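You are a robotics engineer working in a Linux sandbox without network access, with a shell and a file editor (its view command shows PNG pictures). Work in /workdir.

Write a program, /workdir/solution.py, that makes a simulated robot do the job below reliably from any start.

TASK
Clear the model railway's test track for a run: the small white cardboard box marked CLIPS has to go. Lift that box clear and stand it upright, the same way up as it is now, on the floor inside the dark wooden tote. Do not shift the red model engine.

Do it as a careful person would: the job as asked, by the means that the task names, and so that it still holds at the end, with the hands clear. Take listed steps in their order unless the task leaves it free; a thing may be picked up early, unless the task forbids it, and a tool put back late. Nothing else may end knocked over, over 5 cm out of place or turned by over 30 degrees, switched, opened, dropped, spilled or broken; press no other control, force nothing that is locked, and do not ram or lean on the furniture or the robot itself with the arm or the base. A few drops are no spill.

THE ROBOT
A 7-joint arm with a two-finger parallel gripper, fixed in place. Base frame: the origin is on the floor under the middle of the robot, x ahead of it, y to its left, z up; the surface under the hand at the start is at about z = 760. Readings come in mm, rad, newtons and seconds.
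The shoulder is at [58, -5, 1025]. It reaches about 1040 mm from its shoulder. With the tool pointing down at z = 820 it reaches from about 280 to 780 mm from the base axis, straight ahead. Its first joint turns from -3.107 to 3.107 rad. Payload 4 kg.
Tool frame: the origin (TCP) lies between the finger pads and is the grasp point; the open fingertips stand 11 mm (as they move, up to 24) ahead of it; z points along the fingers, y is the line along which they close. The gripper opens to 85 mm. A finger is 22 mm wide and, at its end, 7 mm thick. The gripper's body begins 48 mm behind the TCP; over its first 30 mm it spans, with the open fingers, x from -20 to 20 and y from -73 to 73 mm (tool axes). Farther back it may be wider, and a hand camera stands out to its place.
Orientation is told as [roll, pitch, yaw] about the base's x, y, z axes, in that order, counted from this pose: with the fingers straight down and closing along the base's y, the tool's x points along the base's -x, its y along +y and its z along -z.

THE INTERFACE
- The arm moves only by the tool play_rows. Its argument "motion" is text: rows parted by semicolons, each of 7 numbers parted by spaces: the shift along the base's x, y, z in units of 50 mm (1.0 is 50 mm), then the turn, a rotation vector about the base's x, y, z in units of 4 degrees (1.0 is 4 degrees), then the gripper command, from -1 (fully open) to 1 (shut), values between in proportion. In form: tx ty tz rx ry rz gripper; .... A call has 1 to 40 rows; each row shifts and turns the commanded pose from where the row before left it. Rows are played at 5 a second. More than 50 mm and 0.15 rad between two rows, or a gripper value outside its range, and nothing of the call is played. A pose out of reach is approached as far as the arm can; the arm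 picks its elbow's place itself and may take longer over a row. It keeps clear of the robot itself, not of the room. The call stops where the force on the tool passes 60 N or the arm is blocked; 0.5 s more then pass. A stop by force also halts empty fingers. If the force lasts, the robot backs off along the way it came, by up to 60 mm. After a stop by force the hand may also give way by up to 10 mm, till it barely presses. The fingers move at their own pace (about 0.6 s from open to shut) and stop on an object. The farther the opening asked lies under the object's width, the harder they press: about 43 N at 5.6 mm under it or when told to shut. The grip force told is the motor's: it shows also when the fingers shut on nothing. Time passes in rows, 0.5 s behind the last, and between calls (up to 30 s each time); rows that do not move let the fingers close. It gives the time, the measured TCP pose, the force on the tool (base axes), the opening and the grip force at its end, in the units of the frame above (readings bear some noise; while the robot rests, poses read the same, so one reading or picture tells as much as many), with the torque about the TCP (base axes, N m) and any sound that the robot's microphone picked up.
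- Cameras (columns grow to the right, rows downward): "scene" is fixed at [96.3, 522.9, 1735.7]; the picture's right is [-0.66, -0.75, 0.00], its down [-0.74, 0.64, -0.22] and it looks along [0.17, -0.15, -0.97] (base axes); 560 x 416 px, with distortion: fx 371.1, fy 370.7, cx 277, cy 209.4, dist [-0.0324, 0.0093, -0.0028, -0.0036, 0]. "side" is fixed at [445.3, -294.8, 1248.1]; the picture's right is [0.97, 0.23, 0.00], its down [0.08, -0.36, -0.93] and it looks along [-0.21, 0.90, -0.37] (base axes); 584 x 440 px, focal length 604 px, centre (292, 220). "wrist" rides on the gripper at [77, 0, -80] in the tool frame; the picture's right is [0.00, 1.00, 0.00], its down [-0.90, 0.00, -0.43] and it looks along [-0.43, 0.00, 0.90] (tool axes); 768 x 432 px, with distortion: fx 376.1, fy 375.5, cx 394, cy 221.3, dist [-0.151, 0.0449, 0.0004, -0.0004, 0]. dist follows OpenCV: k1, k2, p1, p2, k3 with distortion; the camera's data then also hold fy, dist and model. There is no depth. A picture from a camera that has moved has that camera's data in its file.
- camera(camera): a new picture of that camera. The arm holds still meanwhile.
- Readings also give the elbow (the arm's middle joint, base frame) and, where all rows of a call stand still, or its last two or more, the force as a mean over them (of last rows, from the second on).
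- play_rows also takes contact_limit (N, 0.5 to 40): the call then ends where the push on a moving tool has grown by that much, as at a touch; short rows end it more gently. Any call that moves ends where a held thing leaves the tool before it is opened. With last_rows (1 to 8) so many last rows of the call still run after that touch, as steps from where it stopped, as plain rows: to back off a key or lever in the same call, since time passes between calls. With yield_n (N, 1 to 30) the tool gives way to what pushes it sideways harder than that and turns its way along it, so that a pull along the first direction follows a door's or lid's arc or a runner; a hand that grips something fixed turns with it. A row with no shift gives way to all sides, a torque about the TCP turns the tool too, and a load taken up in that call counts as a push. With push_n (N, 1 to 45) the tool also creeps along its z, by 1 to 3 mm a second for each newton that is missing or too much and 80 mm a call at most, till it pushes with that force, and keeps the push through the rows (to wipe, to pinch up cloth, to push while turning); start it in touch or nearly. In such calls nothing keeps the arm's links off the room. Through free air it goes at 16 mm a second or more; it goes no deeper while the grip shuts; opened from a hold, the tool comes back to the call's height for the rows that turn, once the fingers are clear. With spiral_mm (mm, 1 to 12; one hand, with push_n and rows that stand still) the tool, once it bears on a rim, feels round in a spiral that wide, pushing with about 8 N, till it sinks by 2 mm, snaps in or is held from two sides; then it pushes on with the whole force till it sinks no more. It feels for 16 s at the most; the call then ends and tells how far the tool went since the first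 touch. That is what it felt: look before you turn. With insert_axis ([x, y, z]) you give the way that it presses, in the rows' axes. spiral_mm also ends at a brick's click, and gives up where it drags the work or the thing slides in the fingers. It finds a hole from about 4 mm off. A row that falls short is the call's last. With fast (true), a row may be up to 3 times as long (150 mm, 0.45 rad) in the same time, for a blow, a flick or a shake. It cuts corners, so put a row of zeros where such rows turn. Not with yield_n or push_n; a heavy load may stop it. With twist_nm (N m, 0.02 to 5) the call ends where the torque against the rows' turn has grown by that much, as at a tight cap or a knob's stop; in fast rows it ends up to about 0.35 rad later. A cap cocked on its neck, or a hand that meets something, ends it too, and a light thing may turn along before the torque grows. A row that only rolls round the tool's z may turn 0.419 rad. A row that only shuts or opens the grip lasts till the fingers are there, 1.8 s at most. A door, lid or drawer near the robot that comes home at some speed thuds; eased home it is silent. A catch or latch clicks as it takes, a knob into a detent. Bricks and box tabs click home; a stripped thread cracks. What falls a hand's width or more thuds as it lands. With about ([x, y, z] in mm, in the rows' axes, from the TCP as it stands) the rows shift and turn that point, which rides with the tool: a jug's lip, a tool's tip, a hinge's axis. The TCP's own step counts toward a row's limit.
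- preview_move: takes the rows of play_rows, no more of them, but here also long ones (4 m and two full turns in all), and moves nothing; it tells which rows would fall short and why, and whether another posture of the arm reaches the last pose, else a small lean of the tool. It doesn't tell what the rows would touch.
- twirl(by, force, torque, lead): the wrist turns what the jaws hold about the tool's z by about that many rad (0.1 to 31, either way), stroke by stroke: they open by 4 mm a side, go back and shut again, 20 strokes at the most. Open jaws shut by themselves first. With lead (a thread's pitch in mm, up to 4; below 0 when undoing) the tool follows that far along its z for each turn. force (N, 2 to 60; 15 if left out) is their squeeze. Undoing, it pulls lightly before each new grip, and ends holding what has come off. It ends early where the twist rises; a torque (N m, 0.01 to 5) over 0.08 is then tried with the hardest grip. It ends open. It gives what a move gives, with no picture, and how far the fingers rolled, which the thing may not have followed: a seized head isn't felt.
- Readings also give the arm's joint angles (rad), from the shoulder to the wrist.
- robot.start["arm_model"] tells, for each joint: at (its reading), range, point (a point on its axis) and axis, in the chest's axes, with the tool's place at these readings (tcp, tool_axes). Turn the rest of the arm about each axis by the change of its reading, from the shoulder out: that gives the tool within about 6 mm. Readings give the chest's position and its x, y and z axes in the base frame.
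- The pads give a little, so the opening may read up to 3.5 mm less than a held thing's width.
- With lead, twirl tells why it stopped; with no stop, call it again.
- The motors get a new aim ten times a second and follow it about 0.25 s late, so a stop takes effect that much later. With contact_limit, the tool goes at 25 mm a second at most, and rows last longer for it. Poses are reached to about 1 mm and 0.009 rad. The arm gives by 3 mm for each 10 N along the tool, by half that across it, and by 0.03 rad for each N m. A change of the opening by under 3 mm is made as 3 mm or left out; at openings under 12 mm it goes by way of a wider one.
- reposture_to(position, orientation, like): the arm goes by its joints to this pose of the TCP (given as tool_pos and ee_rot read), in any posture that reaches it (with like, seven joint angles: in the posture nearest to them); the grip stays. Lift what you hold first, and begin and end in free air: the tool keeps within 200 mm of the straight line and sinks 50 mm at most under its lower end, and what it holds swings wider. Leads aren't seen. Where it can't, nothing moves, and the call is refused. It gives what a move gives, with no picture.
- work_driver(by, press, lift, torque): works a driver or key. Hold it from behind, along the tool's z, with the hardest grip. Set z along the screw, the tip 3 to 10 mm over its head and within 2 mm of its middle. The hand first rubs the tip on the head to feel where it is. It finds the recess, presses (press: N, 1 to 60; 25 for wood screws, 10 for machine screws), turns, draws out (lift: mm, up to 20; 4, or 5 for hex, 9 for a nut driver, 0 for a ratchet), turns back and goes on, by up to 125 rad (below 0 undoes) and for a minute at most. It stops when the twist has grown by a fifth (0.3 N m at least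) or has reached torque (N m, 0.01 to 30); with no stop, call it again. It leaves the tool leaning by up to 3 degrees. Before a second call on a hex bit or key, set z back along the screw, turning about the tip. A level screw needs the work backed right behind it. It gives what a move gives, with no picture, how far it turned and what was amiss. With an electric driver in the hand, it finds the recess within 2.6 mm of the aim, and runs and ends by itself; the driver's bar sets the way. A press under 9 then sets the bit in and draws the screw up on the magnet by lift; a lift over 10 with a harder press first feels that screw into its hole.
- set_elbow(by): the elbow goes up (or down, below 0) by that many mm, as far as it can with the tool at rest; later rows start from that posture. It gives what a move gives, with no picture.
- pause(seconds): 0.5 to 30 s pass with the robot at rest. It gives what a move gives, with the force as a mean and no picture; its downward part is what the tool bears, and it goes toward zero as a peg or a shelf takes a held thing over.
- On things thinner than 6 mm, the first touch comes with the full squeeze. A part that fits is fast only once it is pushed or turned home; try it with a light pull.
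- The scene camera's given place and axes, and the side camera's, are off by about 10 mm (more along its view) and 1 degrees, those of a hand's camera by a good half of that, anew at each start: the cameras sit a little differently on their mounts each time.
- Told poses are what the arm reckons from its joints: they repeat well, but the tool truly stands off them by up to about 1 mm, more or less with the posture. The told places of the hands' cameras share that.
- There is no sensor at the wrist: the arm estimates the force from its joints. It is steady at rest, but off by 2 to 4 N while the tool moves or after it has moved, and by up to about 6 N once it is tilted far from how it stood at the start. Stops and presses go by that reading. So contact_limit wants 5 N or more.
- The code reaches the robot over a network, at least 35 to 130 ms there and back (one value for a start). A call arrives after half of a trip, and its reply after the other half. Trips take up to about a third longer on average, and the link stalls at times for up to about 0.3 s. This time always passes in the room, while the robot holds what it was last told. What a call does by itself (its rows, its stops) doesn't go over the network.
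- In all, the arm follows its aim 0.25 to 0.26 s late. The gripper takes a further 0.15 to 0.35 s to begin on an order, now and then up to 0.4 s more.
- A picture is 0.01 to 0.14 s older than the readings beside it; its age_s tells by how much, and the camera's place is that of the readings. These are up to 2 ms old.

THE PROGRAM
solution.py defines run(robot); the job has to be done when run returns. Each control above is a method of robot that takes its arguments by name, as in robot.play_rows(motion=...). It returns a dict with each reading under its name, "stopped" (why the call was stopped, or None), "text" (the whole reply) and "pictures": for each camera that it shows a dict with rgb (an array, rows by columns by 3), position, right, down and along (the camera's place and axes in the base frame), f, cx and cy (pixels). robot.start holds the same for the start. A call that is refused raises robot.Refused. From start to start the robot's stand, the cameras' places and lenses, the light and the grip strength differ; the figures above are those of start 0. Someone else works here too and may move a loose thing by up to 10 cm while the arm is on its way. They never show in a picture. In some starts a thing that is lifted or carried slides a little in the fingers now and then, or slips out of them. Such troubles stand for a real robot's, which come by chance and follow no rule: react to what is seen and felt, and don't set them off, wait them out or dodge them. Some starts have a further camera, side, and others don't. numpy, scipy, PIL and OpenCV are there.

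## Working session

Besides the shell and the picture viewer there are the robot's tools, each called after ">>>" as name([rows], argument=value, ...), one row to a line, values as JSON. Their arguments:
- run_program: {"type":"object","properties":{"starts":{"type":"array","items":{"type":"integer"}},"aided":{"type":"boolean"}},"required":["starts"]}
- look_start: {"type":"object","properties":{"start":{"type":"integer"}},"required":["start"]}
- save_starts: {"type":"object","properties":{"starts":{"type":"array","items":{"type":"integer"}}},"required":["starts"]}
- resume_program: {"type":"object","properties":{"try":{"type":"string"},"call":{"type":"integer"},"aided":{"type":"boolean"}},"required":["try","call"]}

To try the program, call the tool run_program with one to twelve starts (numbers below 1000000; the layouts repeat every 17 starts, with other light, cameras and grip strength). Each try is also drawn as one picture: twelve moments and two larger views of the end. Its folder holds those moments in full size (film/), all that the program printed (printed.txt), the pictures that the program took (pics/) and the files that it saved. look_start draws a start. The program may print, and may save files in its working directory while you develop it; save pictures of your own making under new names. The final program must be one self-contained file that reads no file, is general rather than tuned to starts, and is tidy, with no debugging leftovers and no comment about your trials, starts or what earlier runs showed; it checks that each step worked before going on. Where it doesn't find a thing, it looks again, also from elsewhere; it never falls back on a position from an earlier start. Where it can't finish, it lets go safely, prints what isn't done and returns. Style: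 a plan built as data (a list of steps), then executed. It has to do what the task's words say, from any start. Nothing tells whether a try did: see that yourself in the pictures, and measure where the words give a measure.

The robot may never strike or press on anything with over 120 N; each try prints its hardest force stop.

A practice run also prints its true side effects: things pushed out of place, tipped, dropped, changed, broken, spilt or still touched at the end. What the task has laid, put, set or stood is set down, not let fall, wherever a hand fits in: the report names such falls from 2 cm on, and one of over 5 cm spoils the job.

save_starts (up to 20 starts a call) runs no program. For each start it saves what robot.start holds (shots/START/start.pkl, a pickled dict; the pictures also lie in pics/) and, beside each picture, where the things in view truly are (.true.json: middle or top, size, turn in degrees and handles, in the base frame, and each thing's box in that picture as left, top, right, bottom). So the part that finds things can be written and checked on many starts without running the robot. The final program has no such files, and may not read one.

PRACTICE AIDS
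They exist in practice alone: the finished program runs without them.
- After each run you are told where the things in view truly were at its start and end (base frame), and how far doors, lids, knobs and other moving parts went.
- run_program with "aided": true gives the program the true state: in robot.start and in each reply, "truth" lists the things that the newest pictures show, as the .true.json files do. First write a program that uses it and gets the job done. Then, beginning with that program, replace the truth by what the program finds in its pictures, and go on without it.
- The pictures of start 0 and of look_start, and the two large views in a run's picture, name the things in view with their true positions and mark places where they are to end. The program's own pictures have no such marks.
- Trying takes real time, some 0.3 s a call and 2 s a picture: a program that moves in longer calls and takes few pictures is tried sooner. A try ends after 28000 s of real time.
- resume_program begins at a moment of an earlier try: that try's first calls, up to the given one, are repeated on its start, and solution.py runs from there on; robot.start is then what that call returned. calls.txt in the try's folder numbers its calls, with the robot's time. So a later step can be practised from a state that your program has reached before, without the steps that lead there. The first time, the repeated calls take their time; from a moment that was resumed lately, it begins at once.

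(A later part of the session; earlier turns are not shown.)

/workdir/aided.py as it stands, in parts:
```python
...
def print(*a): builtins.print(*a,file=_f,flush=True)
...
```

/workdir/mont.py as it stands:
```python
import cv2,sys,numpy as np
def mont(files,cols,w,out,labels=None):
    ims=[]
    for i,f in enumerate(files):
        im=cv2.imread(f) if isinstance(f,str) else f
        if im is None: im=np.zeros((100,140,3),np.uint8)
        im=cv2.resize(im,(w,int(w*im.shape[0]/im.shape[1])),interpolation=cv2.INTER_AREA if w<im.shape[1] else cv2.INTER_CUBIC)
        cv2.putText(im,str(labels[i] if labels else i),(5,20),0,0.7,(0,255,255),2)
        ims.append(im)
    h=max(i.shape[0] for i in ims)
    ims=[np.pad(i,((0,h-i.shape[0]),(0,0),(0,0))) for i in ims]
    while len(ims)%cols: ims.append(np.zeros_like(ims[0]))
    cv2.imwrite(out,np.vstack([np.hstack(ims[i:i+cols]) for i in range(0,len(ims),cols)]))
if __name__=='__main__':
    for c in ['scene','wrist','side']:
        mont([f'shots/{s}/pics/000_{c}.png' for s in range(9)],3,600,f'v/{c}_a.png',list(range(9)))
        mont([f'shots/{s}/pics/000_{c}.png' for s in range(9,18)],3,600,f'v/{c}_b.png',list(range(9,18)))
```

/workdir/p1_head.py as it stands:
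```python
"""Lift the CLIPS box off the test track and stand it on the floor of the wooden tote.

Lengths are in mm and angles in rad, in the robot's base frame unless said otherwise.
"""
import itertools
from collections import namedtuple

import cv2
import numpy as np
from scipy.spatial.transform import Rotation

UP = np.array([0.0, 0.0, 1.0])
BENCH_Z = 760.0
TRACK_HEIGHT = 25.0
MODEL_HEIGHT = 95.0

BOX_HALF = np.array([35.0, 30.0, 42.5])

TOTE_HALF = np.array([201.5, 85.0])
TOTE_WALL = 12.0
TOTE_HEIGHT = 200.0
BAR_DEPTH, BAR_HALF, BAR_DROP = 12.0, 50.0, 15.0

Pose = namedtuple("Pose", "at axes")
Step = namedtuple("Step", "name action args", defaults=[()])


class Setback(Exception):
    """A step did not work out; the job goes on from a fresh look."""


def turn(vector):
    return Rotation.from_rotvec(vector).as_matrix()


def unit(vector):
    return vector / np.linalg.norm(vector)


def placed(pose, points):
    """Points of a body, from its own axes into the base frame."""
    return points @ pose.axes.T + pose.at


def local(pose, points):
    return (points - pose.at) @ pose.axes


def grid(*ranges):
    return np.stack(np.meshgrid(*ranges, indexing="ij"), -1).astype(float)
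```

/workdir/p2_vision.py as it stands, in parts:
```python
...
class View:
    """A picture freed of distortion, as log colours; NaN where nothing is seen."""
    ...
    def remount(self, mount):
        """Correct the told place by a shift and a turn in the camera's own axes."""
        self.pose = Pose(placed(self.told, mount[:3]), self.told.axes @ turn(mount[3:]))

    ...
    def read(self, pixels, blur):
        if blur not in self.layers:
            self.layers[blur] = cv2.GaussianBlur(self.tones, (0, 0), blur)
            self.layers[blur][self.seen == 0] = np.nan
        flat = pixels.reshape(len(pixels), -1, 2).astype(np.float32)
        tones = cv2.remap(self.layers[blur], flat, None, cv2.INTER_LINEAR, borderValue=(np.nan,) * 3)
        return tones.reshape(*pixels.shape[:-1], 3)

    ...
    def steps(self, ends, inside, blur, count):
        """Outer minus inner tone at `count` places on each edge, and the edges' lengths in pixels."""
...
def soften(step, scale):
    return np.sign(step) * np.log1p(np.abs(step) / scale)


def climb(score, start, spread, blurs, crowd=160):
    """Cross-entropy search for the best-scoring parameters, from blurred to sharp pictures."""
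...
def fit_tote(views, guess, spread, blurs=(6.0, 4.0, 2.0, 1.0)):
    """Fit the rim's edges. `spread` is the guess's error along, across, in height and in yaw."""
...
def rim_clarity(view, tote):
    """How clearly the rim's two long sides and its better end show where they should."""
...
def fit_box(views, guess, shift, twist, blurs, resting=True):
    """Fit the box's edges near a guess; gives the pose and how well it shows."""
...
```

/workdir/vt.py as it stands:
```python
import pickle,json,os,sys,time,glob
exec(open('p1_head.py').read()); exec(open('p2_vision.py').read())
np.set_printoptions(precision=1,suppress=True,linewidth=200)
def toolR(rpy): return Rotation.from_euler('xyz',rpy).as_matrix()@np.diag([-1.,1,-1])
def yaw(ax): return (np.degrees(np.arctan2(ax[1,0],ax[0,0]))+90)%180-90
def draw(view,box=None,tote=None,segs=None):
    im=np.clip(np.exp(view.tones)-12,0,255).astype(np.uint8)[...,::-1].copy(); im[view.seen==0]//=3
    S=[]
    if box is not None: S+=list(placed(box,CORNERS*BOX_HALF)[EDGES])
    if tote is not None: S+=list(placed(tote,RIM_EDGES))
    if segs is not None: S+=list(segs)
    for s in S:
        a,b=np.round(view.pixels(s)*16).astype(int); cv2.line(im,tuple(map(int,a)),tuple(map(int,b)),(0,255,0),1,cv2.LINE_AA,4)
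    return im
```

View /workdir/v/a.png

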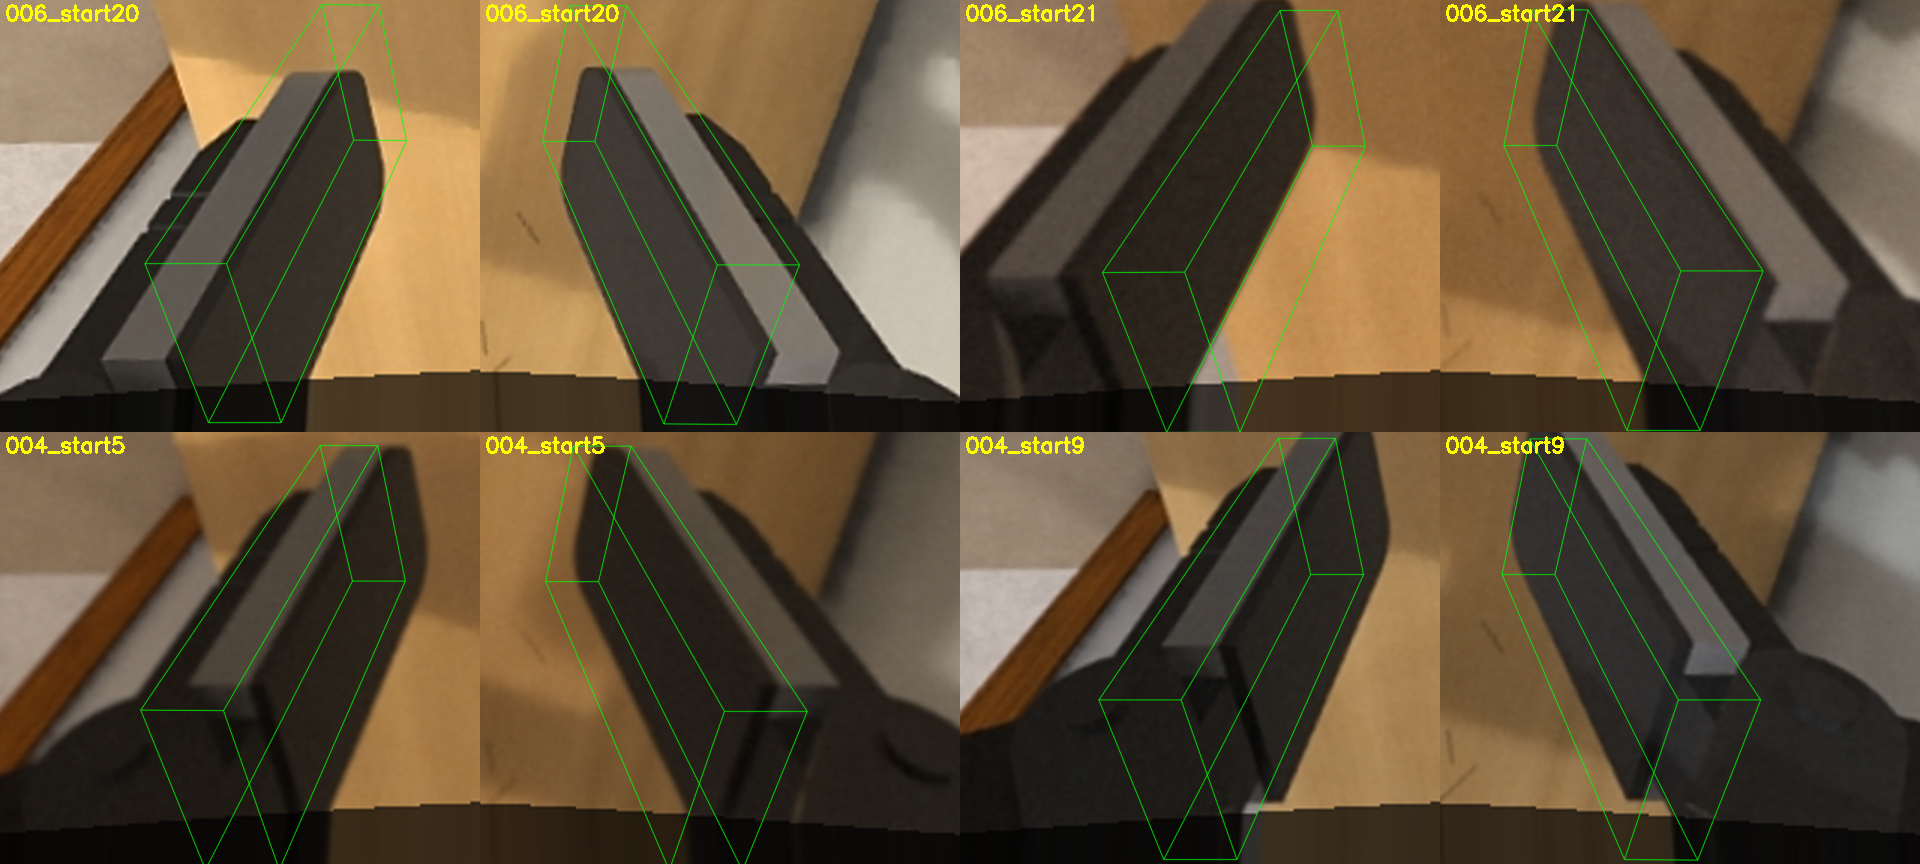

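```bash
cd /workdir && cat > p3_mount.py <<'E'


# ---------------------------------------------------------------- the hand camera's mount

def pad_edges(opening):
    """The outlines of the two finger pads as the hand camera sees them, in tool axes."""
    inner, outer = opening / 2, opening / 2 + 6.5
    edges = np.array([[(-11, inner, -18), (-11, inner, -8)], [(-11, inner, -8), (-11, inner, 4)],
                      [(-5, inner, 11), (5, inner, 11)], [(9.6, inner + 1, 9.6), (9.6, outer - 1, 9.6)],
                      [(11, outer, 0), (11, outer, 6)]])
    middles = np.tile((0, inner + 3, -5), (len(edges), 1))
    return np.concatenate([edges, edges * [1, -1, 1]]), np.concatenate([middles, middles * [1, -1, 1]])


def fit_mount(view, tool, opening):
    """The error of the hand camera's told place, from the open fingers' dark outline."""
    edges, middles = (local(view.told, placed(tool, points)) for points in pad_edges(opening))
    spread = np.array([3.5] * 3 + [0.006] * 3)

    def pixels(points, trials):
        ray = (points.reshape(-1, 3) - trials[:, None, :3]) @ turn(trials[:, 3:])
        return (ray[..., :2] / ray[..., 2:] * view.focal + view.centre).reshape(-1, *points.shape[:-1], 2)

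    def contrast(trials, blur):
        return soften(view.steps(pixels(edges, trials), pixels(middles, trials), blur, 6)[0][..., 0], 0.25).mean(-1)

    def score(trials, blur):
        return contrast(trials, blur).sum(-1) - 0.02 * np.square(trials / spread).sum(-1)

    mount, _ = climb(score, np.zeros(6), spread, (10.0, 6.0, 4.0, 2.0, 1.0, 1.0), crowd=320)
    return mount, contrast(mount[None], 1.0)[0]
E
sed -i "s/exec(open('p2_vision.py').read())/exec(open('p2_vision.py').read()); exec(open('p3_mount.py').read())/" vt.py
cat > t2.py <<'E'
from vt import *
from mont import mont
E_=[];ims=[];lab=[]
for d in sorted(glob.glob('runs/00[3456]*')):
    L=pickle.load(open(f'{d}/log.pkl','rb')); G={l['tag']:l for l in L if l['cam']=='wrist'}
    l=G['hi']; v=View(l['pic'])
    pitch=np.radians(25.5); A=np.array([[0,1,0],[-np.cos(pitch),0,-np.sin(pitch)],[-np.sin(pitch),0,np.cos(pitch)]]).T
    ax=v.told.axes@A.T; tool=Pose(v.told.at-ax@[77.4,0,-79.6],ax)
    t0=time.time(); m,c=fit_mount(v,tool,85.2); t1=time.time()
    b=[t for t in l['truth'] if t['name']=='clip box'][0]; B=Pose(np.array(b['centre'])+[0,0,.5],turn(np.radians(b['yaw'])*UP))
    out=[]
    for mm,tags in ((np.zeros(6),('hi','low')),(m,('hi','low')),(m,('hi',)),(m,('low',))):
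        vs=[View(G[t]['pic'],mm) for t in tags]
        p,s=fit_box(vs,Pose(B.at+[4,-3,2],B.axes@turn(.05*UP)),6,.06,(6.,4.,2.,1.,1.),resting=False)
        out.append(np.r_[local(B,p.at),np.degrees(Rotation.from_matrix(B.axes.T@p.axes).as_rotvec())])
    E_.append(out)
    print(d[5:],m[:3],np.degrees(m[3:]),c.min().round(2),c.mean().round(2),'%.1f'%(t1-t0),out[0],out[1],round(s,2))
    v.remount(m); big=cv2.resize(draw(v),None,fx=3,fy=3,interpolation=cv2.INTER_CUBIC)
    for s in placed(tool,pad_edges(85.2)[0]):
        a,b=np.round((v.pixels(s)+.5)*3-.5).astype(int); cv2.line(big,tuple(map(int,a)),tuple(map(int,b)),(0,255,0),1,cv2.LINE_AA)
    ims.append(np.hstack([big[310*3:490*3,200*3:330*3],big[310*3:490*3,540*3:670*3]])); lab.append(d[5:])
E_=np.array(E_); np.set_printoptions(precision=2); print(E_.mean(0)); print(E_.std(0))
mont(ims[:9],3,640,'v/a.png',lab)
E
python3 t2.py
```

```text
003_start0 [3.5 1.9 2.1] [0.3 0.  0.2] 0.25 0.98 0.2 [-3.  -3.4  1.1 -0.1  0.3  0.1] [-1.5  0.3 -0.3 -0.   0.8  0.1] 1.53
003_start1 [ 0.8  2.4 -5.2] [0.3 0.2 0.5] 0.31 0.95 0.2 [ 1.5 -1.6 -7.2 -0.3 -0.4 -0. ] [ 0.3 -0.2 -1.6 -0.2 -0.2 -0.1] 1.63
003_start2 [-0.4  1.9  2.9] [ 0.2 -0.3 -0.6] 0.58 1.1 0.2 [-3.7  0.9  0.5  0.3  0.4  0.1] [-1.5 -0.6 -1.5  0.   0.7  0.5] 1.75
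004_start10 [-3.   1.  -0.5] [0.2 0.1 0.3] 0.12 1.01 0.2 [ 1.3  3.2 -2.2 -0.2 -0.2  0. ] [ 1.2  0.6 -1.4  0.   0.  -0.1] 1.78
004_start11 [2.5 2.2 3.9] [0.2 0.  0.5] 0.57 1.13 0.2 [-3.9  1.   2.4  5.4  0.2  1.8] [-0.7  0.4 -0.9  0.2  0.5  0.3] 1.72
004_start12 [-3.6  4.4 -9.6] [0.2 0.2 0.4] 0.43 1.03 0.2 [ -0.5   2.9 -11.3  -0.6   0.1   0.5] [-1.4 -0.1 -0.7 -0.4  0.3 -0.2] 1.6
004_start13 [ 1.4  1.6 -6.3] [ 0.2 -0.1 -0.4] 0.28 1.04 0.2 [ 1.1  0.6 -6.6  0.2  0.1 -0.3] [-0.8  1.5 -0.5  0.1  0.3  0. ] 1.84
004_start14 [-3.7 -3.1 -1.9] [ 0.2 -0.   0.2] 0.5 1.1 0.2 [ 0.3  0.2  0.1 -5.7 -0.1 -0.3] [-3.3 -0.2 -1.  -0.3 -0.1  0.2] 1.73
004_start3 [-2.3 -1.4  6.4] [ 0.5 -0.2 -0.3] 0.29 0.98 0.2 [ 0.3  4.2  6.   0.2 -0.7 -0.1] [ 0.5  1.4 -1.2  0.  -0.   0.1] 1.54
004_start4 [-1.9  0.6  1.4] [0.3 0.2 0.4] 0.12 0.98 0.2 [-1.6  0.   0.1 -0.5  0.5  0.1] [-1.5 -1.3 -1.1 -0.2  0.8 -0.1] 1.69
004_start5 [-3.   1.9  0.1] [ 0.4 -0.  -0.1] 0.43 0.98 0.2 [-0.2  4.  -2.   0.1 -0.6 -0.2] [ 0.1  1.  -1.6  0.1 -0.2 -0. ] 1.65
004_start6 [ 0.9 -2.6 -3.5] [ 0.2 -0.2 -0. ] 0.34 1.13 0.2 [ 2.9  0.9 -2.2  0.1  0.6  0.5] [-1.5  1.1 -0.3  0.   0.8  0.5] 1.66
004_start7 [-5.5  2.1 -0.9] [ 0.3 -0.2  0.1] 0.21 0.99 0.2 [ 0.3  5.7 -3.   0.1 -0.7  0.3] [ 1.  -0.4 -1.7 -0.  -0.1  0. ] 1.82
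004_start8 [-1.4  2.5 -3.8] [ 0.1 -0.4 -0.5] 0.6 1.17 0.2 [-0.7  3.4 -4.3  0.9  0.1  0.2] [-0.5  0.6  0.1  0.4  0.2  0.5] 1.84
004_start9 [-1.4  3.4 -4.6] [0.2 0.  0.2] 0.33 1.03 0.2 [ 0.   2.  -6.9 -0.1 -0.2  0.3] [ 0.4  0.6 -1.4 -0.   0.   0.1] 1.66
005_start13 [ 1.4  1.6 -6.3] [ 0.2 -0.1 -0.4] 0.28 1.04 0.2 [ 1.2  0.6 -6.8  0.2  0.1 -0.3] [-0.8  1.5 -0.7  0.1  0.3  0. ] 1.84
005_start15 [ 4.1  8.2 -1.7] [ 0.1 -0.2 -0.6] 0.19 1.05 0.2 [-7.5 -0.2 -4.9  5.5  0.   0.1] [-0.9 -0.1 -1.3 -0.1  0.3 -0. ] 1.77
005_start16 [3.8 0.2 3.1] [ 0.3  0.1 -0. ] 0.61 1.13 0.2 [-2.8 -0.5  3.1  5.6  0.2  0.4] [-1.7  0.3 -1.2 -0.1  0.6 -0. ] 1.76
005_start17 [-5.4 -1.1  7.4] [ 0.3 -0.4  0.7] 0.21 0.87 0.2 [-1.2  6.5  6.9 -0.1 -0.2  0.5] [-0.   0.1 -0.5 -0.1  0.2 -0.2] 1.59
005_start18 [ 0.1 -0.6  5.8] [ 0.5  0.  -0.1] 0.23 0.94 0.2 [-0.6  0.4  3.7 -0.5 -0.4  0.1] [ 0.1  0.7 -2.6 -0.2  0.2  0.3] 1.79
005_start8 [-1.4  2.5 -3.8] [ 0.1 -0.5 -0.5] 0.6 1.17 0.2 [-0.7  3.4 -4.2  0.7  0.   0.3] [-0.5  0.6  0.2  0.4  0.2  0.4] 1.85
006_start20 [ 0.8 -3.7  5.1] [0.3 0.1 0.3] 0.32 1.01 0.2 [ 3.3 -0.2  5.1 -0.3 -0.2 -0. ] [ 1.1  0.9 -1.3 -0.2  0.1 -0.1] 1.63
006_start21 [ 1.5  5.8 11.8] [ 0.4 -0.  -0.3] 0.2 0.93 0.2 [-10.8  -1.3   9.2   0.    0.5  -0.2] [-1.6  0.2  0.6 -0.1  1.  -0.1] 1.53
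006_start22 [-4.9 -0.5 -2.4] [ 0.3 -0.1 -0.3] 0.51 1.13 0.2 [ 1.   4.6 -3.3 -0.   0.1 -0. ] [-1.5 -0.6 -1.6 -0.1  0.3  0.1] 1.82
006_start23 [-5.2  1.4  2.6] [ 0.2 -0.   0.1] 0.27 1.06 0.2 [-4.5  2.2  1.9 -5.4 -0.1 -1. ] [-2.3  0.4 -0.7 -0.   0.  -0.2] 1.54
006_start24 [-2.6 -0.4  1.3] [ 0.2 -0.1 -0.2] 0.12 1.05 0.2 [0.2 3.1 0.8 0.1 0.1 0. ] [-0.4  0.  -0.7 -0.1  0.4  0.1] 1.82
006_start25 [-0.2 -2.3  3.2] [0.3 0.2 0.1] 0.62 1.04 0.2 [-0.1 -1.1  3.3 -0.4  0.4 -0.3] [-1.8 -0.6 -0.8 -0.2  0.7 -0.1] 1.64
006_start26 [ 1.1  4.1 -7. ] [ 0.1 -0.1 -0.1] 0.32 1.05 0.2 [-0.4  0.5 -9.1  0.1  0.1  0.1] [ 0.   1.1 -1.1  0.   0.2  0.1] 1.72
006_start27 [  1.6  -2.6 -12.2] [0.2 0.3 0.6] 0.28 1.03 0.2 [  8.7  -3.3 -11.1  -0.3  -0.1   0.3] [ 0.2 -0.7 -1.1 -0.1  0.1 -0. ] 1.93
006_start28 [-2.9  1.8 -6.7] [ 0.2  0.1 -0.2] 0.58 1.15 0.2 [ 2.2  2.3 -8.2 -0.2 -0.3 -0.5] [ 0.3 -0.3 -1.5 -0.2 -0.1 -0.3] 1.87
006_start29 [-3.9 -3.6 -1.8] [ 0.4 -0.5 -0.2] 0.35 0.96 0.2 [ 4.3  1.9  1.7 -5.5  0.  -1.3] [-1.3 -4.3  1.1 -6.2  0.5 -2.6] 1.52
006_start30 [-2.4  6.7 13.8] [ 0.2 -0.1  0.1] 0.21 1.06 0.2 [-12.    2.6   8.7  -0.    0.3   0.1] [-0.5  0.1 -1.1 -0.   0.5  0.1] 1.8
006_start31 [ 2.7 -8.8 -0.5] [-0.1  0.4 -0.1] 0.62 0.98 0.2 [ 7.6 -3.1  2.  -0.1 -0.1 -0. ] [-0.1  1.  -1.1  0.1 -0.2  0.4] 1.74
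[[-0.55  1.28 -1.11 -0.02  0.    0.03]
 [-0.63  0.16 -0.93 -0.23  0.28 -0.02]
 [-1.65  2.48 -0.12  3.08  0.86  0.29]
 [-0.42  0.27 -1.1  -0.03  0.2   0.03]]
[[4.13 2.42 5.42 2.36 0.32 0.48]
 [1.02 1.04 0.7  1.06 0.32 0.5 ]
 [1.63 3.7  1.14 5.29 0.31 0.71]
 [0.83 0.65 0.58 0.26 0.32 0.17]]
```

View /workdir/v/a.png

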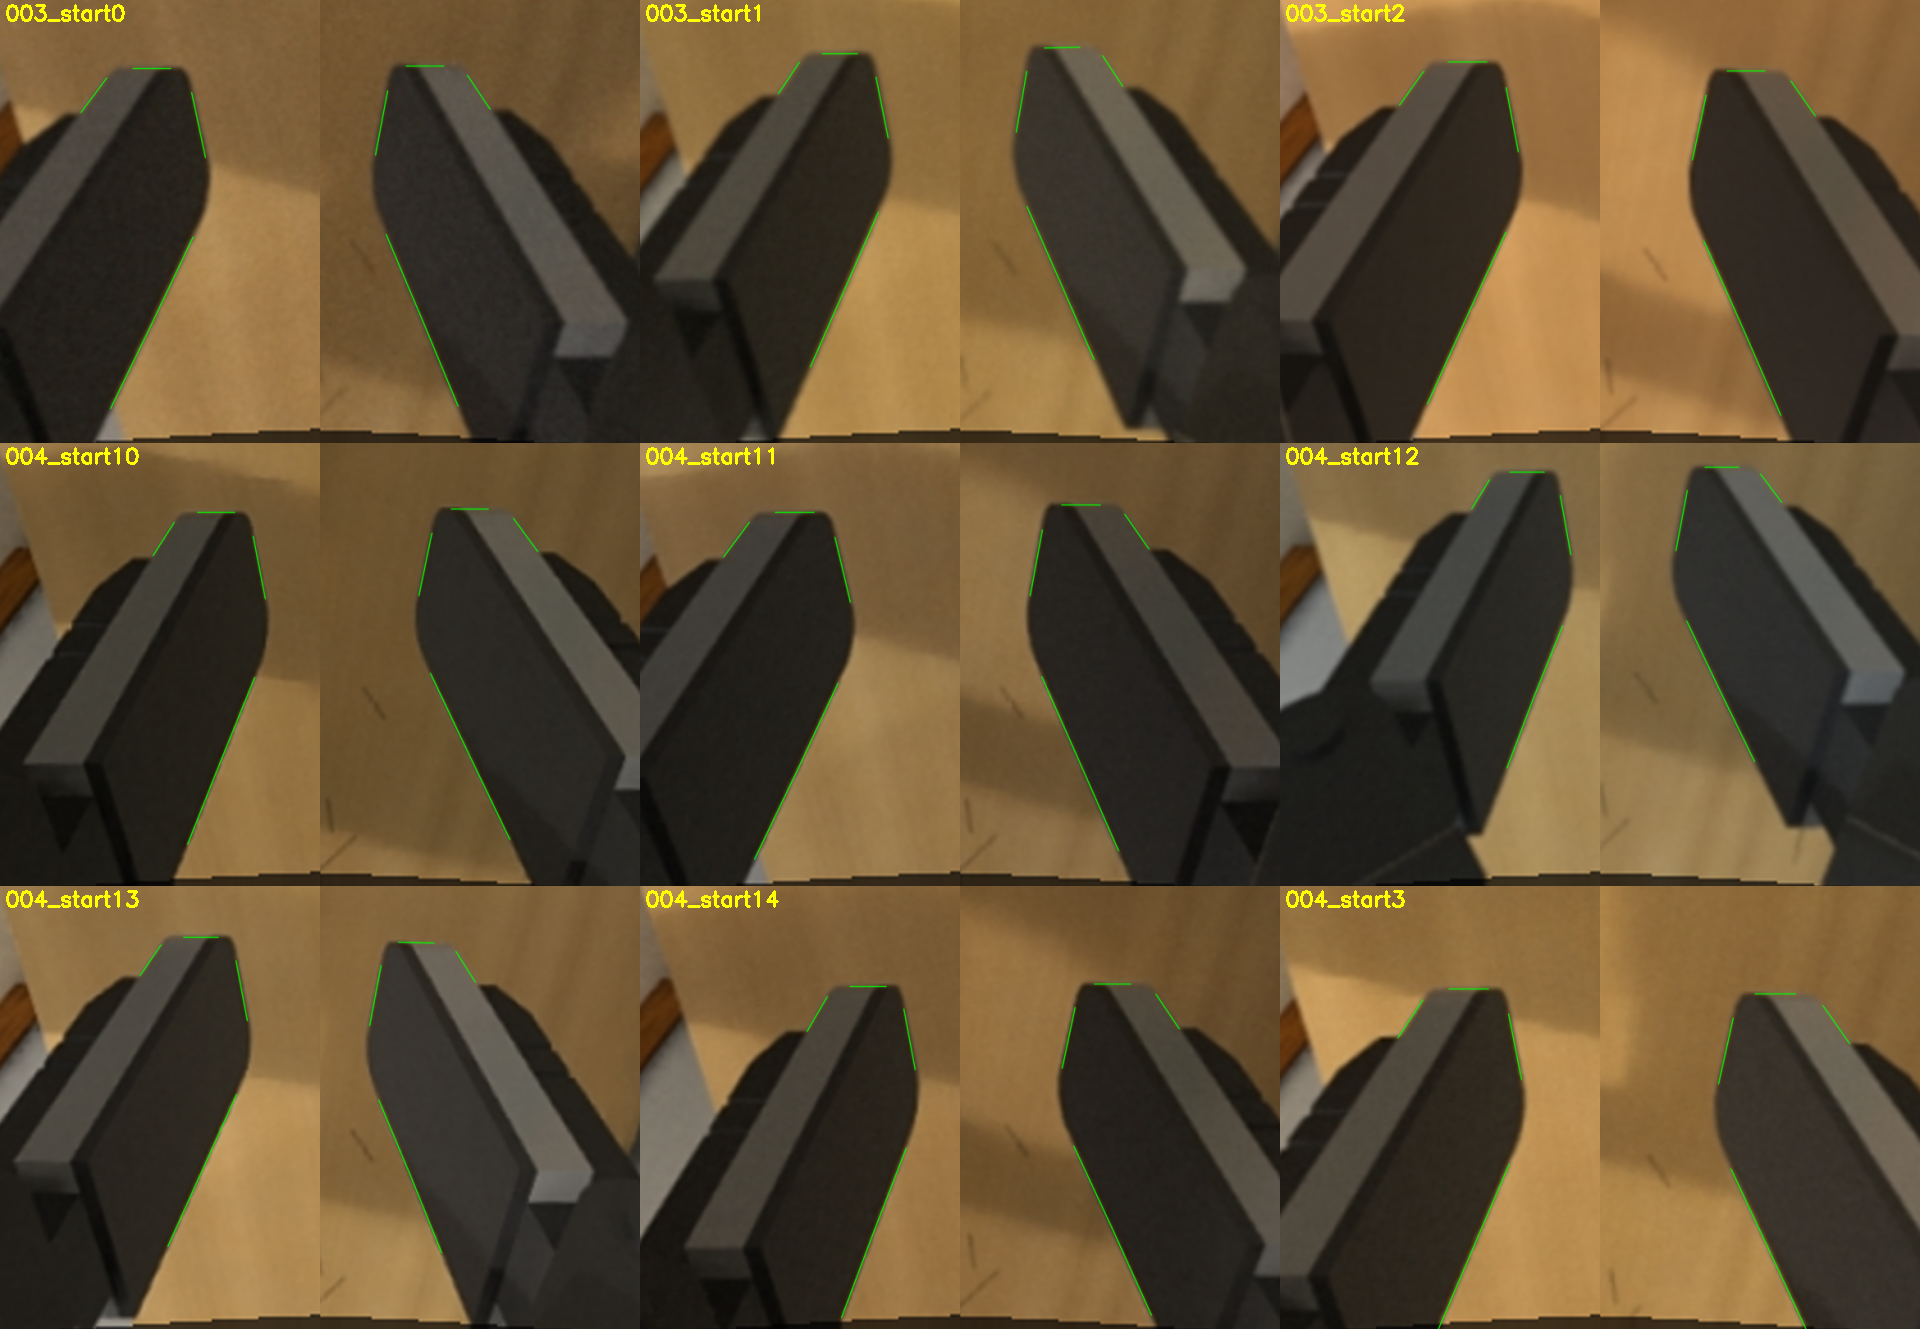

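```bash
cd /workdir && sed -i 's/spread = np.array(\[3.5\] \* 3 + \[0.006\] \* 3)/spread = np.array([3.5, 3.5, 6.5, 0.006, 0.006, 0.006])/' p3_mount.py && cat >> vt.py <<'E'
def tool_of(v):
    pitch=np.radians(25.5); A=np.array([[0,1,0],[-np.cos(pitch),0,-np.sin(pitch)],[-np.sin(pitch),0,np.cos(pitch)]]).T
    ax=v.told.axes@A.T; return Pose(v.told.at-ax@[77.4,0,-79.6],ax)
def logs(pat='runs/00[3456]*'):
    for d in sorted(glob.glob(pat)):
        L=pickle.load(open(f'{d}/log.pkl','rb')); G={(l['tag'] if l['cam']=='wrist' else l['tag']+'_'+l['cam']):l for l in L}
        v=View(G['hi']['pic']); m,c=fit_mount(v,tool_of(v),85.2)
        yield d[5:],G,m
def true_tote(l):
    t=[t for t in l['truth'] if t['name']=='wooden tote'][0]; c=np.array(t.get('top',t.get('centre')),float); c[2]=960
    return Pose(c,turn(np.radians(t['yaw']-90)*UP))
def true_box(l):
    b=[t for t in l['truth'] if t['name']=='clip box'][0]; return Pose(np.array(b['centre'])+[0,0,.5],turn(np.radians(b['yaw'])*UP))
def err(T,p): return np.r_[local(T,p.at),np.degrees(Rotation.from_matrix(T.axes.T@p.axes).as_rotvec())]
E
cat > t3.py <<'E'
from vt import *
from mont import mont
E_=[];ims=[];lab=[]
rng=np.random.default_rng(1)
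for d,G,m in logs():
    if 'out' not in G: continue
    T=true_tote(G['out']); out=[]
    for tag in ('out','over'):
        v=View(G[tag]['pic'],m)
        g=Pose(placed(T,rng.normal(size=3)*[12,12,0]),T.axes@turn(rng.normal()*.02*UP))
        p=fit_tote([v],g,[15,15,2,.03],(12.,8.,4.,2.,1.))
        out.append(np.r_[err(T,p)[[0,1,2,5]],rim_clarity(v,p)])
        if tag=='out': ims.append(draw(v,tote=p)); lab.append(d)
    print(d,*out); E_.append(out)
E_=np.array(E_); np.set_printoptions(precision=2); print(np.median(E_,0)); print(E_.std(0))
mont(ims[:9],3,640,'v/a.png',lab)
E
python3 t3.py
```

```text
003_start0 [  7.3   4.3 -12.3  -0.2   1.4   1.6] [30.5 27.5 -0.2  0.1  0.8  0.7]
003_start1 [-1.3 15.1  0.2 -1.9  1.2  1.4] [29.5 11.4  0.   4.7  1.1  0.8]
003_start2 [-3.7 14.4  0.5 -0.9  1.3  1.6] [28.8 -0.3 -1.6  0.5  1.3  0.7]
004_start10 [-2.  12.8 -0.5 -0.3  1.6  1.7] [31.6  1.4 -0.3 -0.2  1.4  0.5]
004_start11 [-1.6 27.9 -1.1  0.3  0.7  1.7] [29.6  2.  -3.5 -2.3  1.1  0.6]
004_start12 [-5.7 13.1  3.1 -1.1  1.3  1.5] [68.8 -0.9  0.4  1.   1.4  0.4]
004_start13 [-4.7 15.9  1.4 -1.8  1.1  1.6] [64.8 15.1  1.4  3.4  1.   0.2]
004_start14 [-4.2 13.8 -1.4 -1.   1.3  1.6] [39.1 -0.3 -0.2  0.2  1.5  0.6]
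004_start3 [-1.8 12.   0.1 -0.1  1.5  1.7] [39.6 11.7  0.3  0.7  1.4  0.8]
004_start4 [-1.8 14.6 -2.5 -1.1  1.   1.6] [29.5 -1.1  1.1 -0.7  1.5  0.6]
004_start5 [-2.1 12.   0.   0.1  1.6  1.5] [28.3  0.6 -0.8 -0.2  1.4  0.4]
004_start6 [-5.  -0.1  0.9  0.3  1.3  1.7] [38.4 28.4 -0.7  1.   1.3  0.9]
004_start7 [ 1.7 14.2 -3.7 -0.6  1.2  1.7] [22.3 -0.2 -0.5  0.3  1.4  0.7]
004_start9 [-1.8 15.1  0.6 -1.2  1.3  1.6] [29.  36.4 -5.6  0.2  1.1  0.8]
005_start15 [-8.  15.5  5.1 -1.7  1.1  1.6] [16.5 11.2  1.9  1.   1.4  0.9]
005_start16 [-3.   0.2 -0.3 -0.1  1.3  1.6] [47.9 14.4  1.5 -1.5  1.7  0.6]
005_start17 [-0.9 10.5 -1.6  0.2  1.6  1.7] [-14.7  10.   -2.6   0.2   1.4   1.8]
005_start8 [-0.8 17.8  1.1 -1.7  1.   1.5] [26.7 37.2 -6.1 -0.7  1.2  0.9]
006_start20 [ 0.3  2.6 -1.7 -0.3  1.1  1.7] [-3.8 13.5  1.  -0.2  1.5  1.9]
006_start21 [-4.5 12.1 -0.9 -0.3  1.1  1.6] [50.  11.7  0.2 -0.5  1.7  0.9]
006_start22 [-1.6 12.9 -1.6 -1.1  1.1  1.6] [51.3 10.9  0.9 -0.2  1.7  0.7]
006_start24 [-3.5 12.7  0.5 -0.3  1.6  1.7] [63.6 13.2  0.8  2.1  1.6  0.8]
006_start25 [-2.8 12.8 -0.3 -1.2  1.1  1.5] [65.5 13.2  0.2  4.   1.1  0.7]
006_start26 [-2.1  0.2 -0.8  0.1  1.4  1.7] [43.3  2.1 -2.8  3.8  1.   0.7]
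006_start27 [-2.  -0.4 -0.7 -0.1  1.5  1.7] [54.6 -0.7 -0.1 -0.2  1.7  0.8]
006_start28 [ 1.1 16.  -1.7 -1.   1.2  1.7] [24.6 11.9  3.3  0.9  1.6  0.9]
006_start29 [-1.7 12.1 -0.6 -0.4  1.4  1.7] [-3.9  0.5 -0.3 -0.1  1.5  1.8]
006_start30 [-2.6 11.4 -1.  -0.3  1.4  1.7] [54.1 11.1 -0.9  4.3  0.9  0.7]
006_start31 [-1.4  1.2 -0.3 -0.4  1.3  1.6] [ 4.3 -1.7 -3.   4.8  0.8  1. ]
[[-2.   12.75 -0.51 -0.41  1.27  1.63]
 [30.5  11.13 -0.17  0.22  1.37  0.73]]
[[ 2.65  6.43  2.73  0.65  0.21  0.08]
 [20.87 10.77  2.06  1.86  0.26  0.38]]
```

View /workdir/v/a.png

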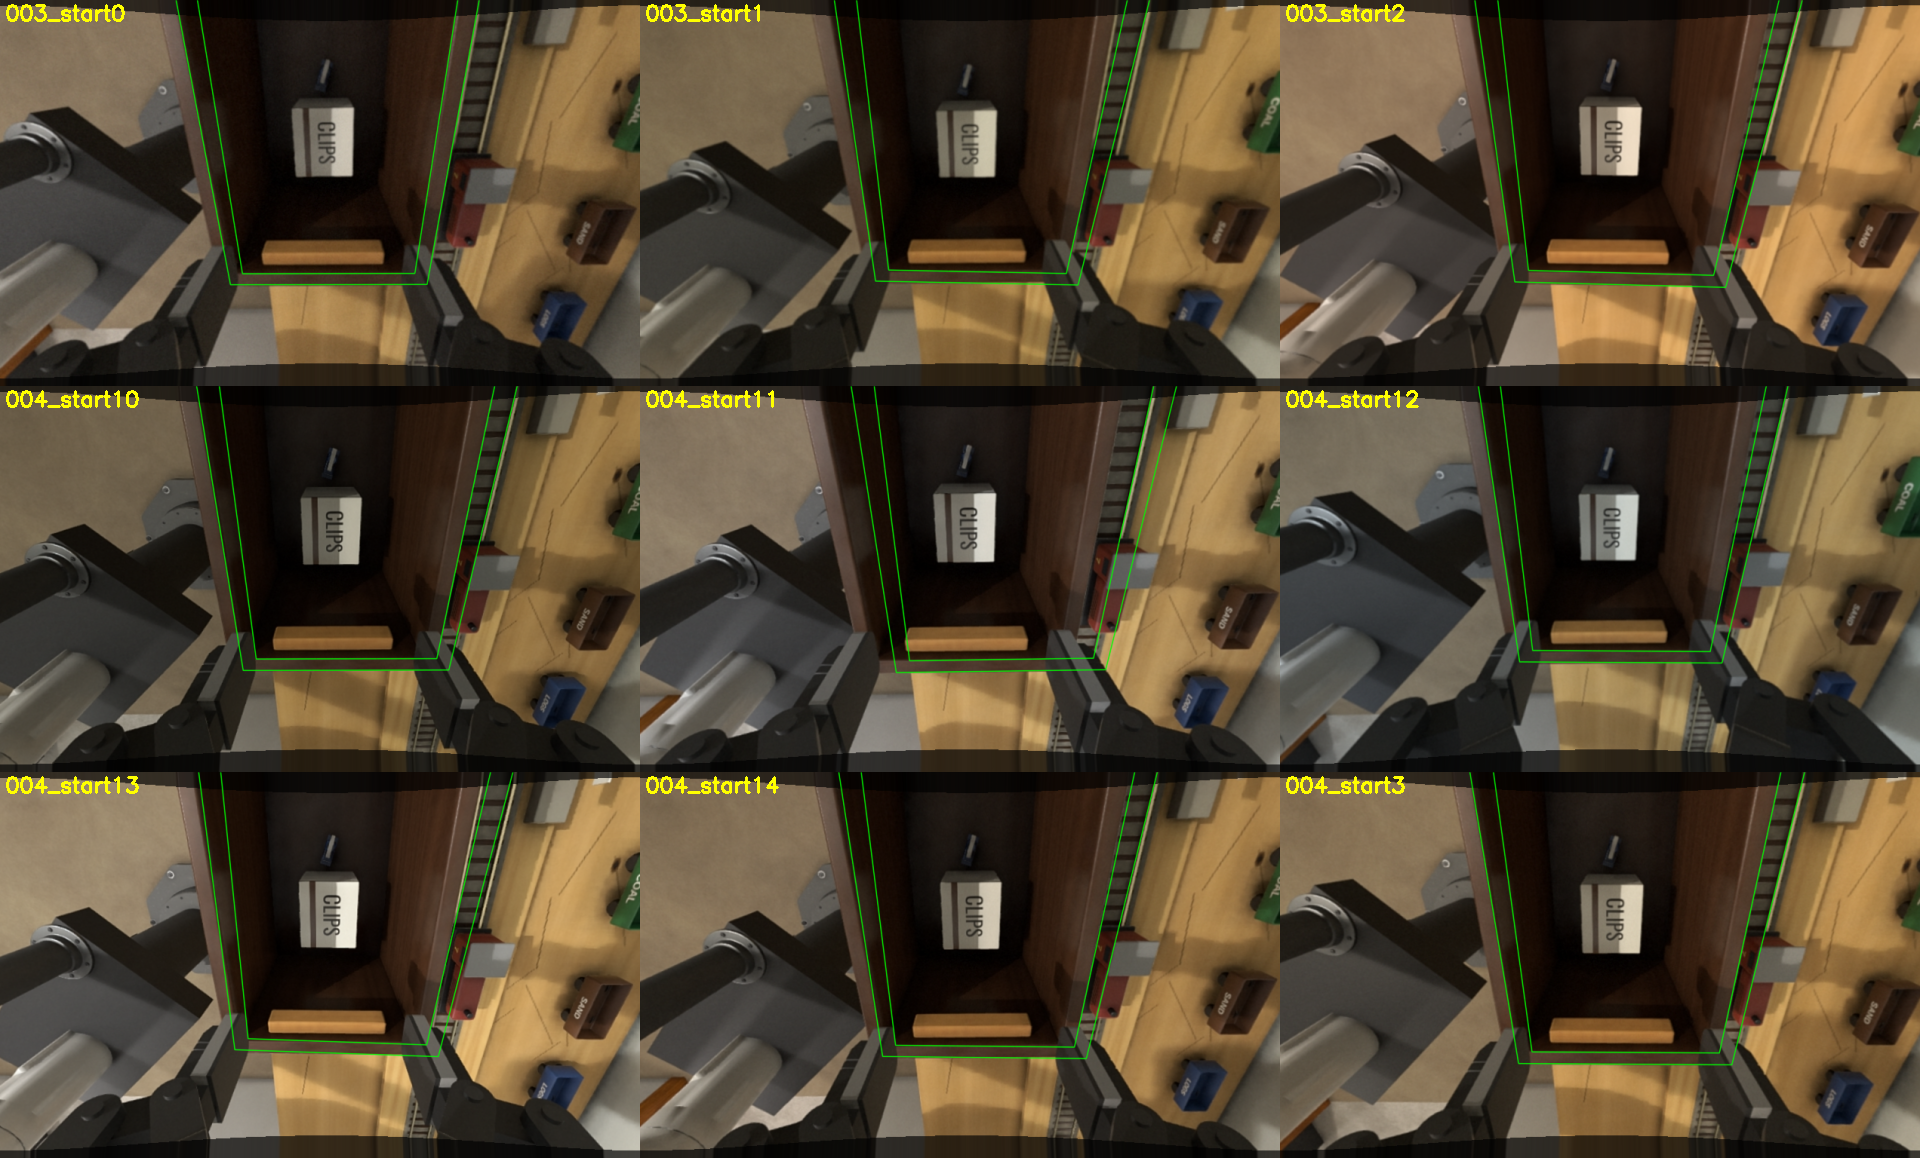

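```bash
cd /workdir && cat > t4.py <<'E'
from vt import *
from mont import mont
A=[];B=[];F=[]
for d,G,m in logs():
    if 'out' not in G: continue
    T=true_tote(G['out']); v=View(G['out']['pic'],m)
    P=placed(T,grid(np.arange(150,215,.125),np.arange(-95,95,.125),[-15])[:,:,0])
    A.append(np.nan_to_num(v.read(v.pixels(P),.3)))
    P=placed(T,grid(np.arange(-30,215,.5),np.arange(-95,95,.5),[-188])[:,:,0])
    F.append(np.nan_to_num(v.read(v.pixels(P),.3)))
    cam=local(T,v.pose.at)
print(cam)
im=lambda a:np.clip((np.exp(a)-12)*1.3,0,255).astype(np.uint8)[...,::-1].copy()
a=np.mean(A,0)
for i in range(0,520,8): print(150+i/8, a[i,700:820].mean(0).round(2).tolist(),end=' | ')
print()
for j in list(range(320,420,8))+list(range(1100,1200,8)): print(-95+j/8, a[250:290,j,0].mean().round(2),end=' | ')
cv2.imwrite('v/a.png',np.vstack([im(a),np.hstack([im(f) for f in F[:4]])]))
E
python3 t4.py
```

```text
[ 26.1   2.9 176.8]
150.0 [3.799999952316284, 3.4600000381469727, 3.1600000858306885] | 151.0 [3.7899999618530273, 3.4600000381469727, 3.1600000858306885] | 152.0 [3.75, 3.430000066757202, 3.140000104904175] | 153.0 [3.700000047683716, 3.390000104904175, 3.109999895095825] | 154.0 [3.640000104904175, 3.3499999046325684, 3.0799999237060547] | 155.0 [3.609999895095825, 3.319999933242798, 3.059999942779541] | 156.0 [3.609999895095825, 3.3299999237060547, 3.069999933242798] | 157.0 [3.5999999046325684, 3.3299999237060547, 3.069999933242798] | 158.0 [3.5999999046325684, 3.319999933242798, 3.069999933242798] | 159.0 [3.5899999141693115, 3.319999933242798, 3.069999933242798] | 160.0 [3.5799999237060547, 3.299999952316284, 3.049999952316284] | 161.0 [3.569999933242798, 3.2899999618530273, 3.0299999713897705] | 162.0 [3.5799999237060547, 3.2899999618530273, 3.009999990463257] | 163.0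 [3.630000114440918, 3.319999933242798, 3.009999990463257] | 164.0 [3.7699999809265137, 3.430000066757202, 3.0299999713897705] | 165.0 [4.099999904632568, 3.75, 3.2699999809265137] | 166.0 [4.510000228881836, 4.179999828338623, 3.680000066757202] | 167.0 [4.75, 4.420000076293945, 3.890000104904175] | 168.0 [4.860000133514404, 4.519999980926514, 3.9700000286102295] | 169.0 [4.880000114440918, 4.53000020980835, 3.9700000286102295] | 170.0 [4.880000114440918, 4.53000020980835, 3.9600000381469727] | 171.0 [4.880000114440918, 4.53000020980835, 3.9600000381469727] | 172.0 [4.880000114440918, 4.53000020980835, 3.9600000381469727] | 173.0 [4.880000114440918, 4.539999961853027, 3.9600000381469727] | 174.0 [4.889999866485596, 4.550000190734863, 3.9700000286102295] | 175.0 [4.909999847412109, 4.570000171661377, 3.990000009536743] | 176.0 [4.949999809265137, 4.599999904632568, 4.019999980926514] | 177.0 [5.019999980926514, 4.679999828338623, 4.099999904632568] | 178.0 [5.110000133514404, 4.78000020980835, 4.21999979019165] | 179.0 [5.179999828338623, 4.849999904632568, 4.309999942779541] | 180.0 [5.199999809265137, 4.869999885559082, 4.340000152587891] | 181.0 [5.190000057220459, 4.849999904632568, 4.309999942779541] | 182.0 [5.159999847412109, 4.820000171661377, 4.28000020980835] | 183.0 [5.139999866485596, 4.789999961853027, 4.260000228881836] | 184.0 [5.119999885559082, 4.769999980926514, 4.239999771118164] | 185.0 [5.099999904632568, 4.75, 4.21999979019165] | 186.0 [5.079999923706055, 4.730000019073486, 4.210000038146973] | 187.0 [5.03000020980835, 4.679999828338623, 4.170000076293945] | 188.0 [4.929999828338623, 4.590000152587891, 4.079999923706055] | 189.0 [4.710000038146973, 4.349999904632568, 3.819999933242798] | 190.0 [4.400000095367432, 3.990000009536743, 3.440000057220459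] | 191.0 [4.070000171661377, 3.640000104904175, 3.069999933242798] | 192.0 [3.869999885559082, 3.4100000858306885, 2.869999885559082] | 193.0 [3.8499999046325684, 3.4200000762939453, 2.930000066757202] | 194.0 [3.9100000858306885, 3.490000009536743, 3.0299999713897705] | 195.0 [3.9600000381469727, 3.549999952316284, 3.0999999046325684] | 196.0 [4.019999980926514, 3.609999895095825, 3.1700000762939453] | 197.0 [4.090000152587891, 3.690000057220459, 3.2799999713897705] | 198.0 [4.179999828338623, 3.799999952316284, 3.440000057220459] | 199.0 [4.289999961853027, 3.940000057220459, 3.630000114440918] | 200.0 [4.380000114440918, 4.059999942779541, 3.799999952316284] | 201.0 [4.440000057220459, 4.130000114440918, 3.9000000953674316] | 202.0 [4.46999979019165, 4.170000076293945, 3.940000057220459] | 203.0 [4.46999979019165, 4.170000076293945, 3.950000047683716] | 204.0 [4.460000038146973, 4.170000076293945, 3.950000047683716] | 205.0 [4.460000038146973, 4.170000076293945, 3.950000047683716] | 206.0 [4.460000038146973, 4.170000076293945, 3.9600000381469727] | 207.0 [4.46999979019165, 4.179999828338623, 3.9700000286102295] | 208.0 [4.480000019073486, 4.190000057220459, 3.9700000286102295] | 209.0 [4.480000019073486, 4.190000057220459, 3.9700000286102295] | 210.0 [4.489999771118164, 4.199999809265137, 3.9700000286102295] | 211.0 [4.519999980926514, 4.239999771118164, 3.9700000286102295] | 212.0 [4.610000133514404, 4.340000152587891, 4.03000020980835] | 213.0 [4.760000228881836, 4.489999771118164, 4.150000095367432] | 214.0 [4.900000095367432, 4.650000095367432, 4.260000228881836] | 
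-55.0 3.41 | -54.0 3.42 | -53.0 3.45 | -52.0 3.59 | -51.0 4.05 | -50.0 4.75 | -49.0 5.13 | -48.0 5.16 | -47.0 5.16 | -46.0 5.16 | -45.0 5.15 | -44.0 5.15 | -43.0 5.14 | 42.5 5.14 | 43.5 5.14 | 44.5 5.14 | 45.5 5.14 | 46.5 5.14 | 47.5 5.13 | 48.5 5.1 | 49.5 5.0 | 50.5 4.66 | 51.5 4.01 | 52.5 3.35 | 53.5 3.14 | 54.5 3.18 | 
```

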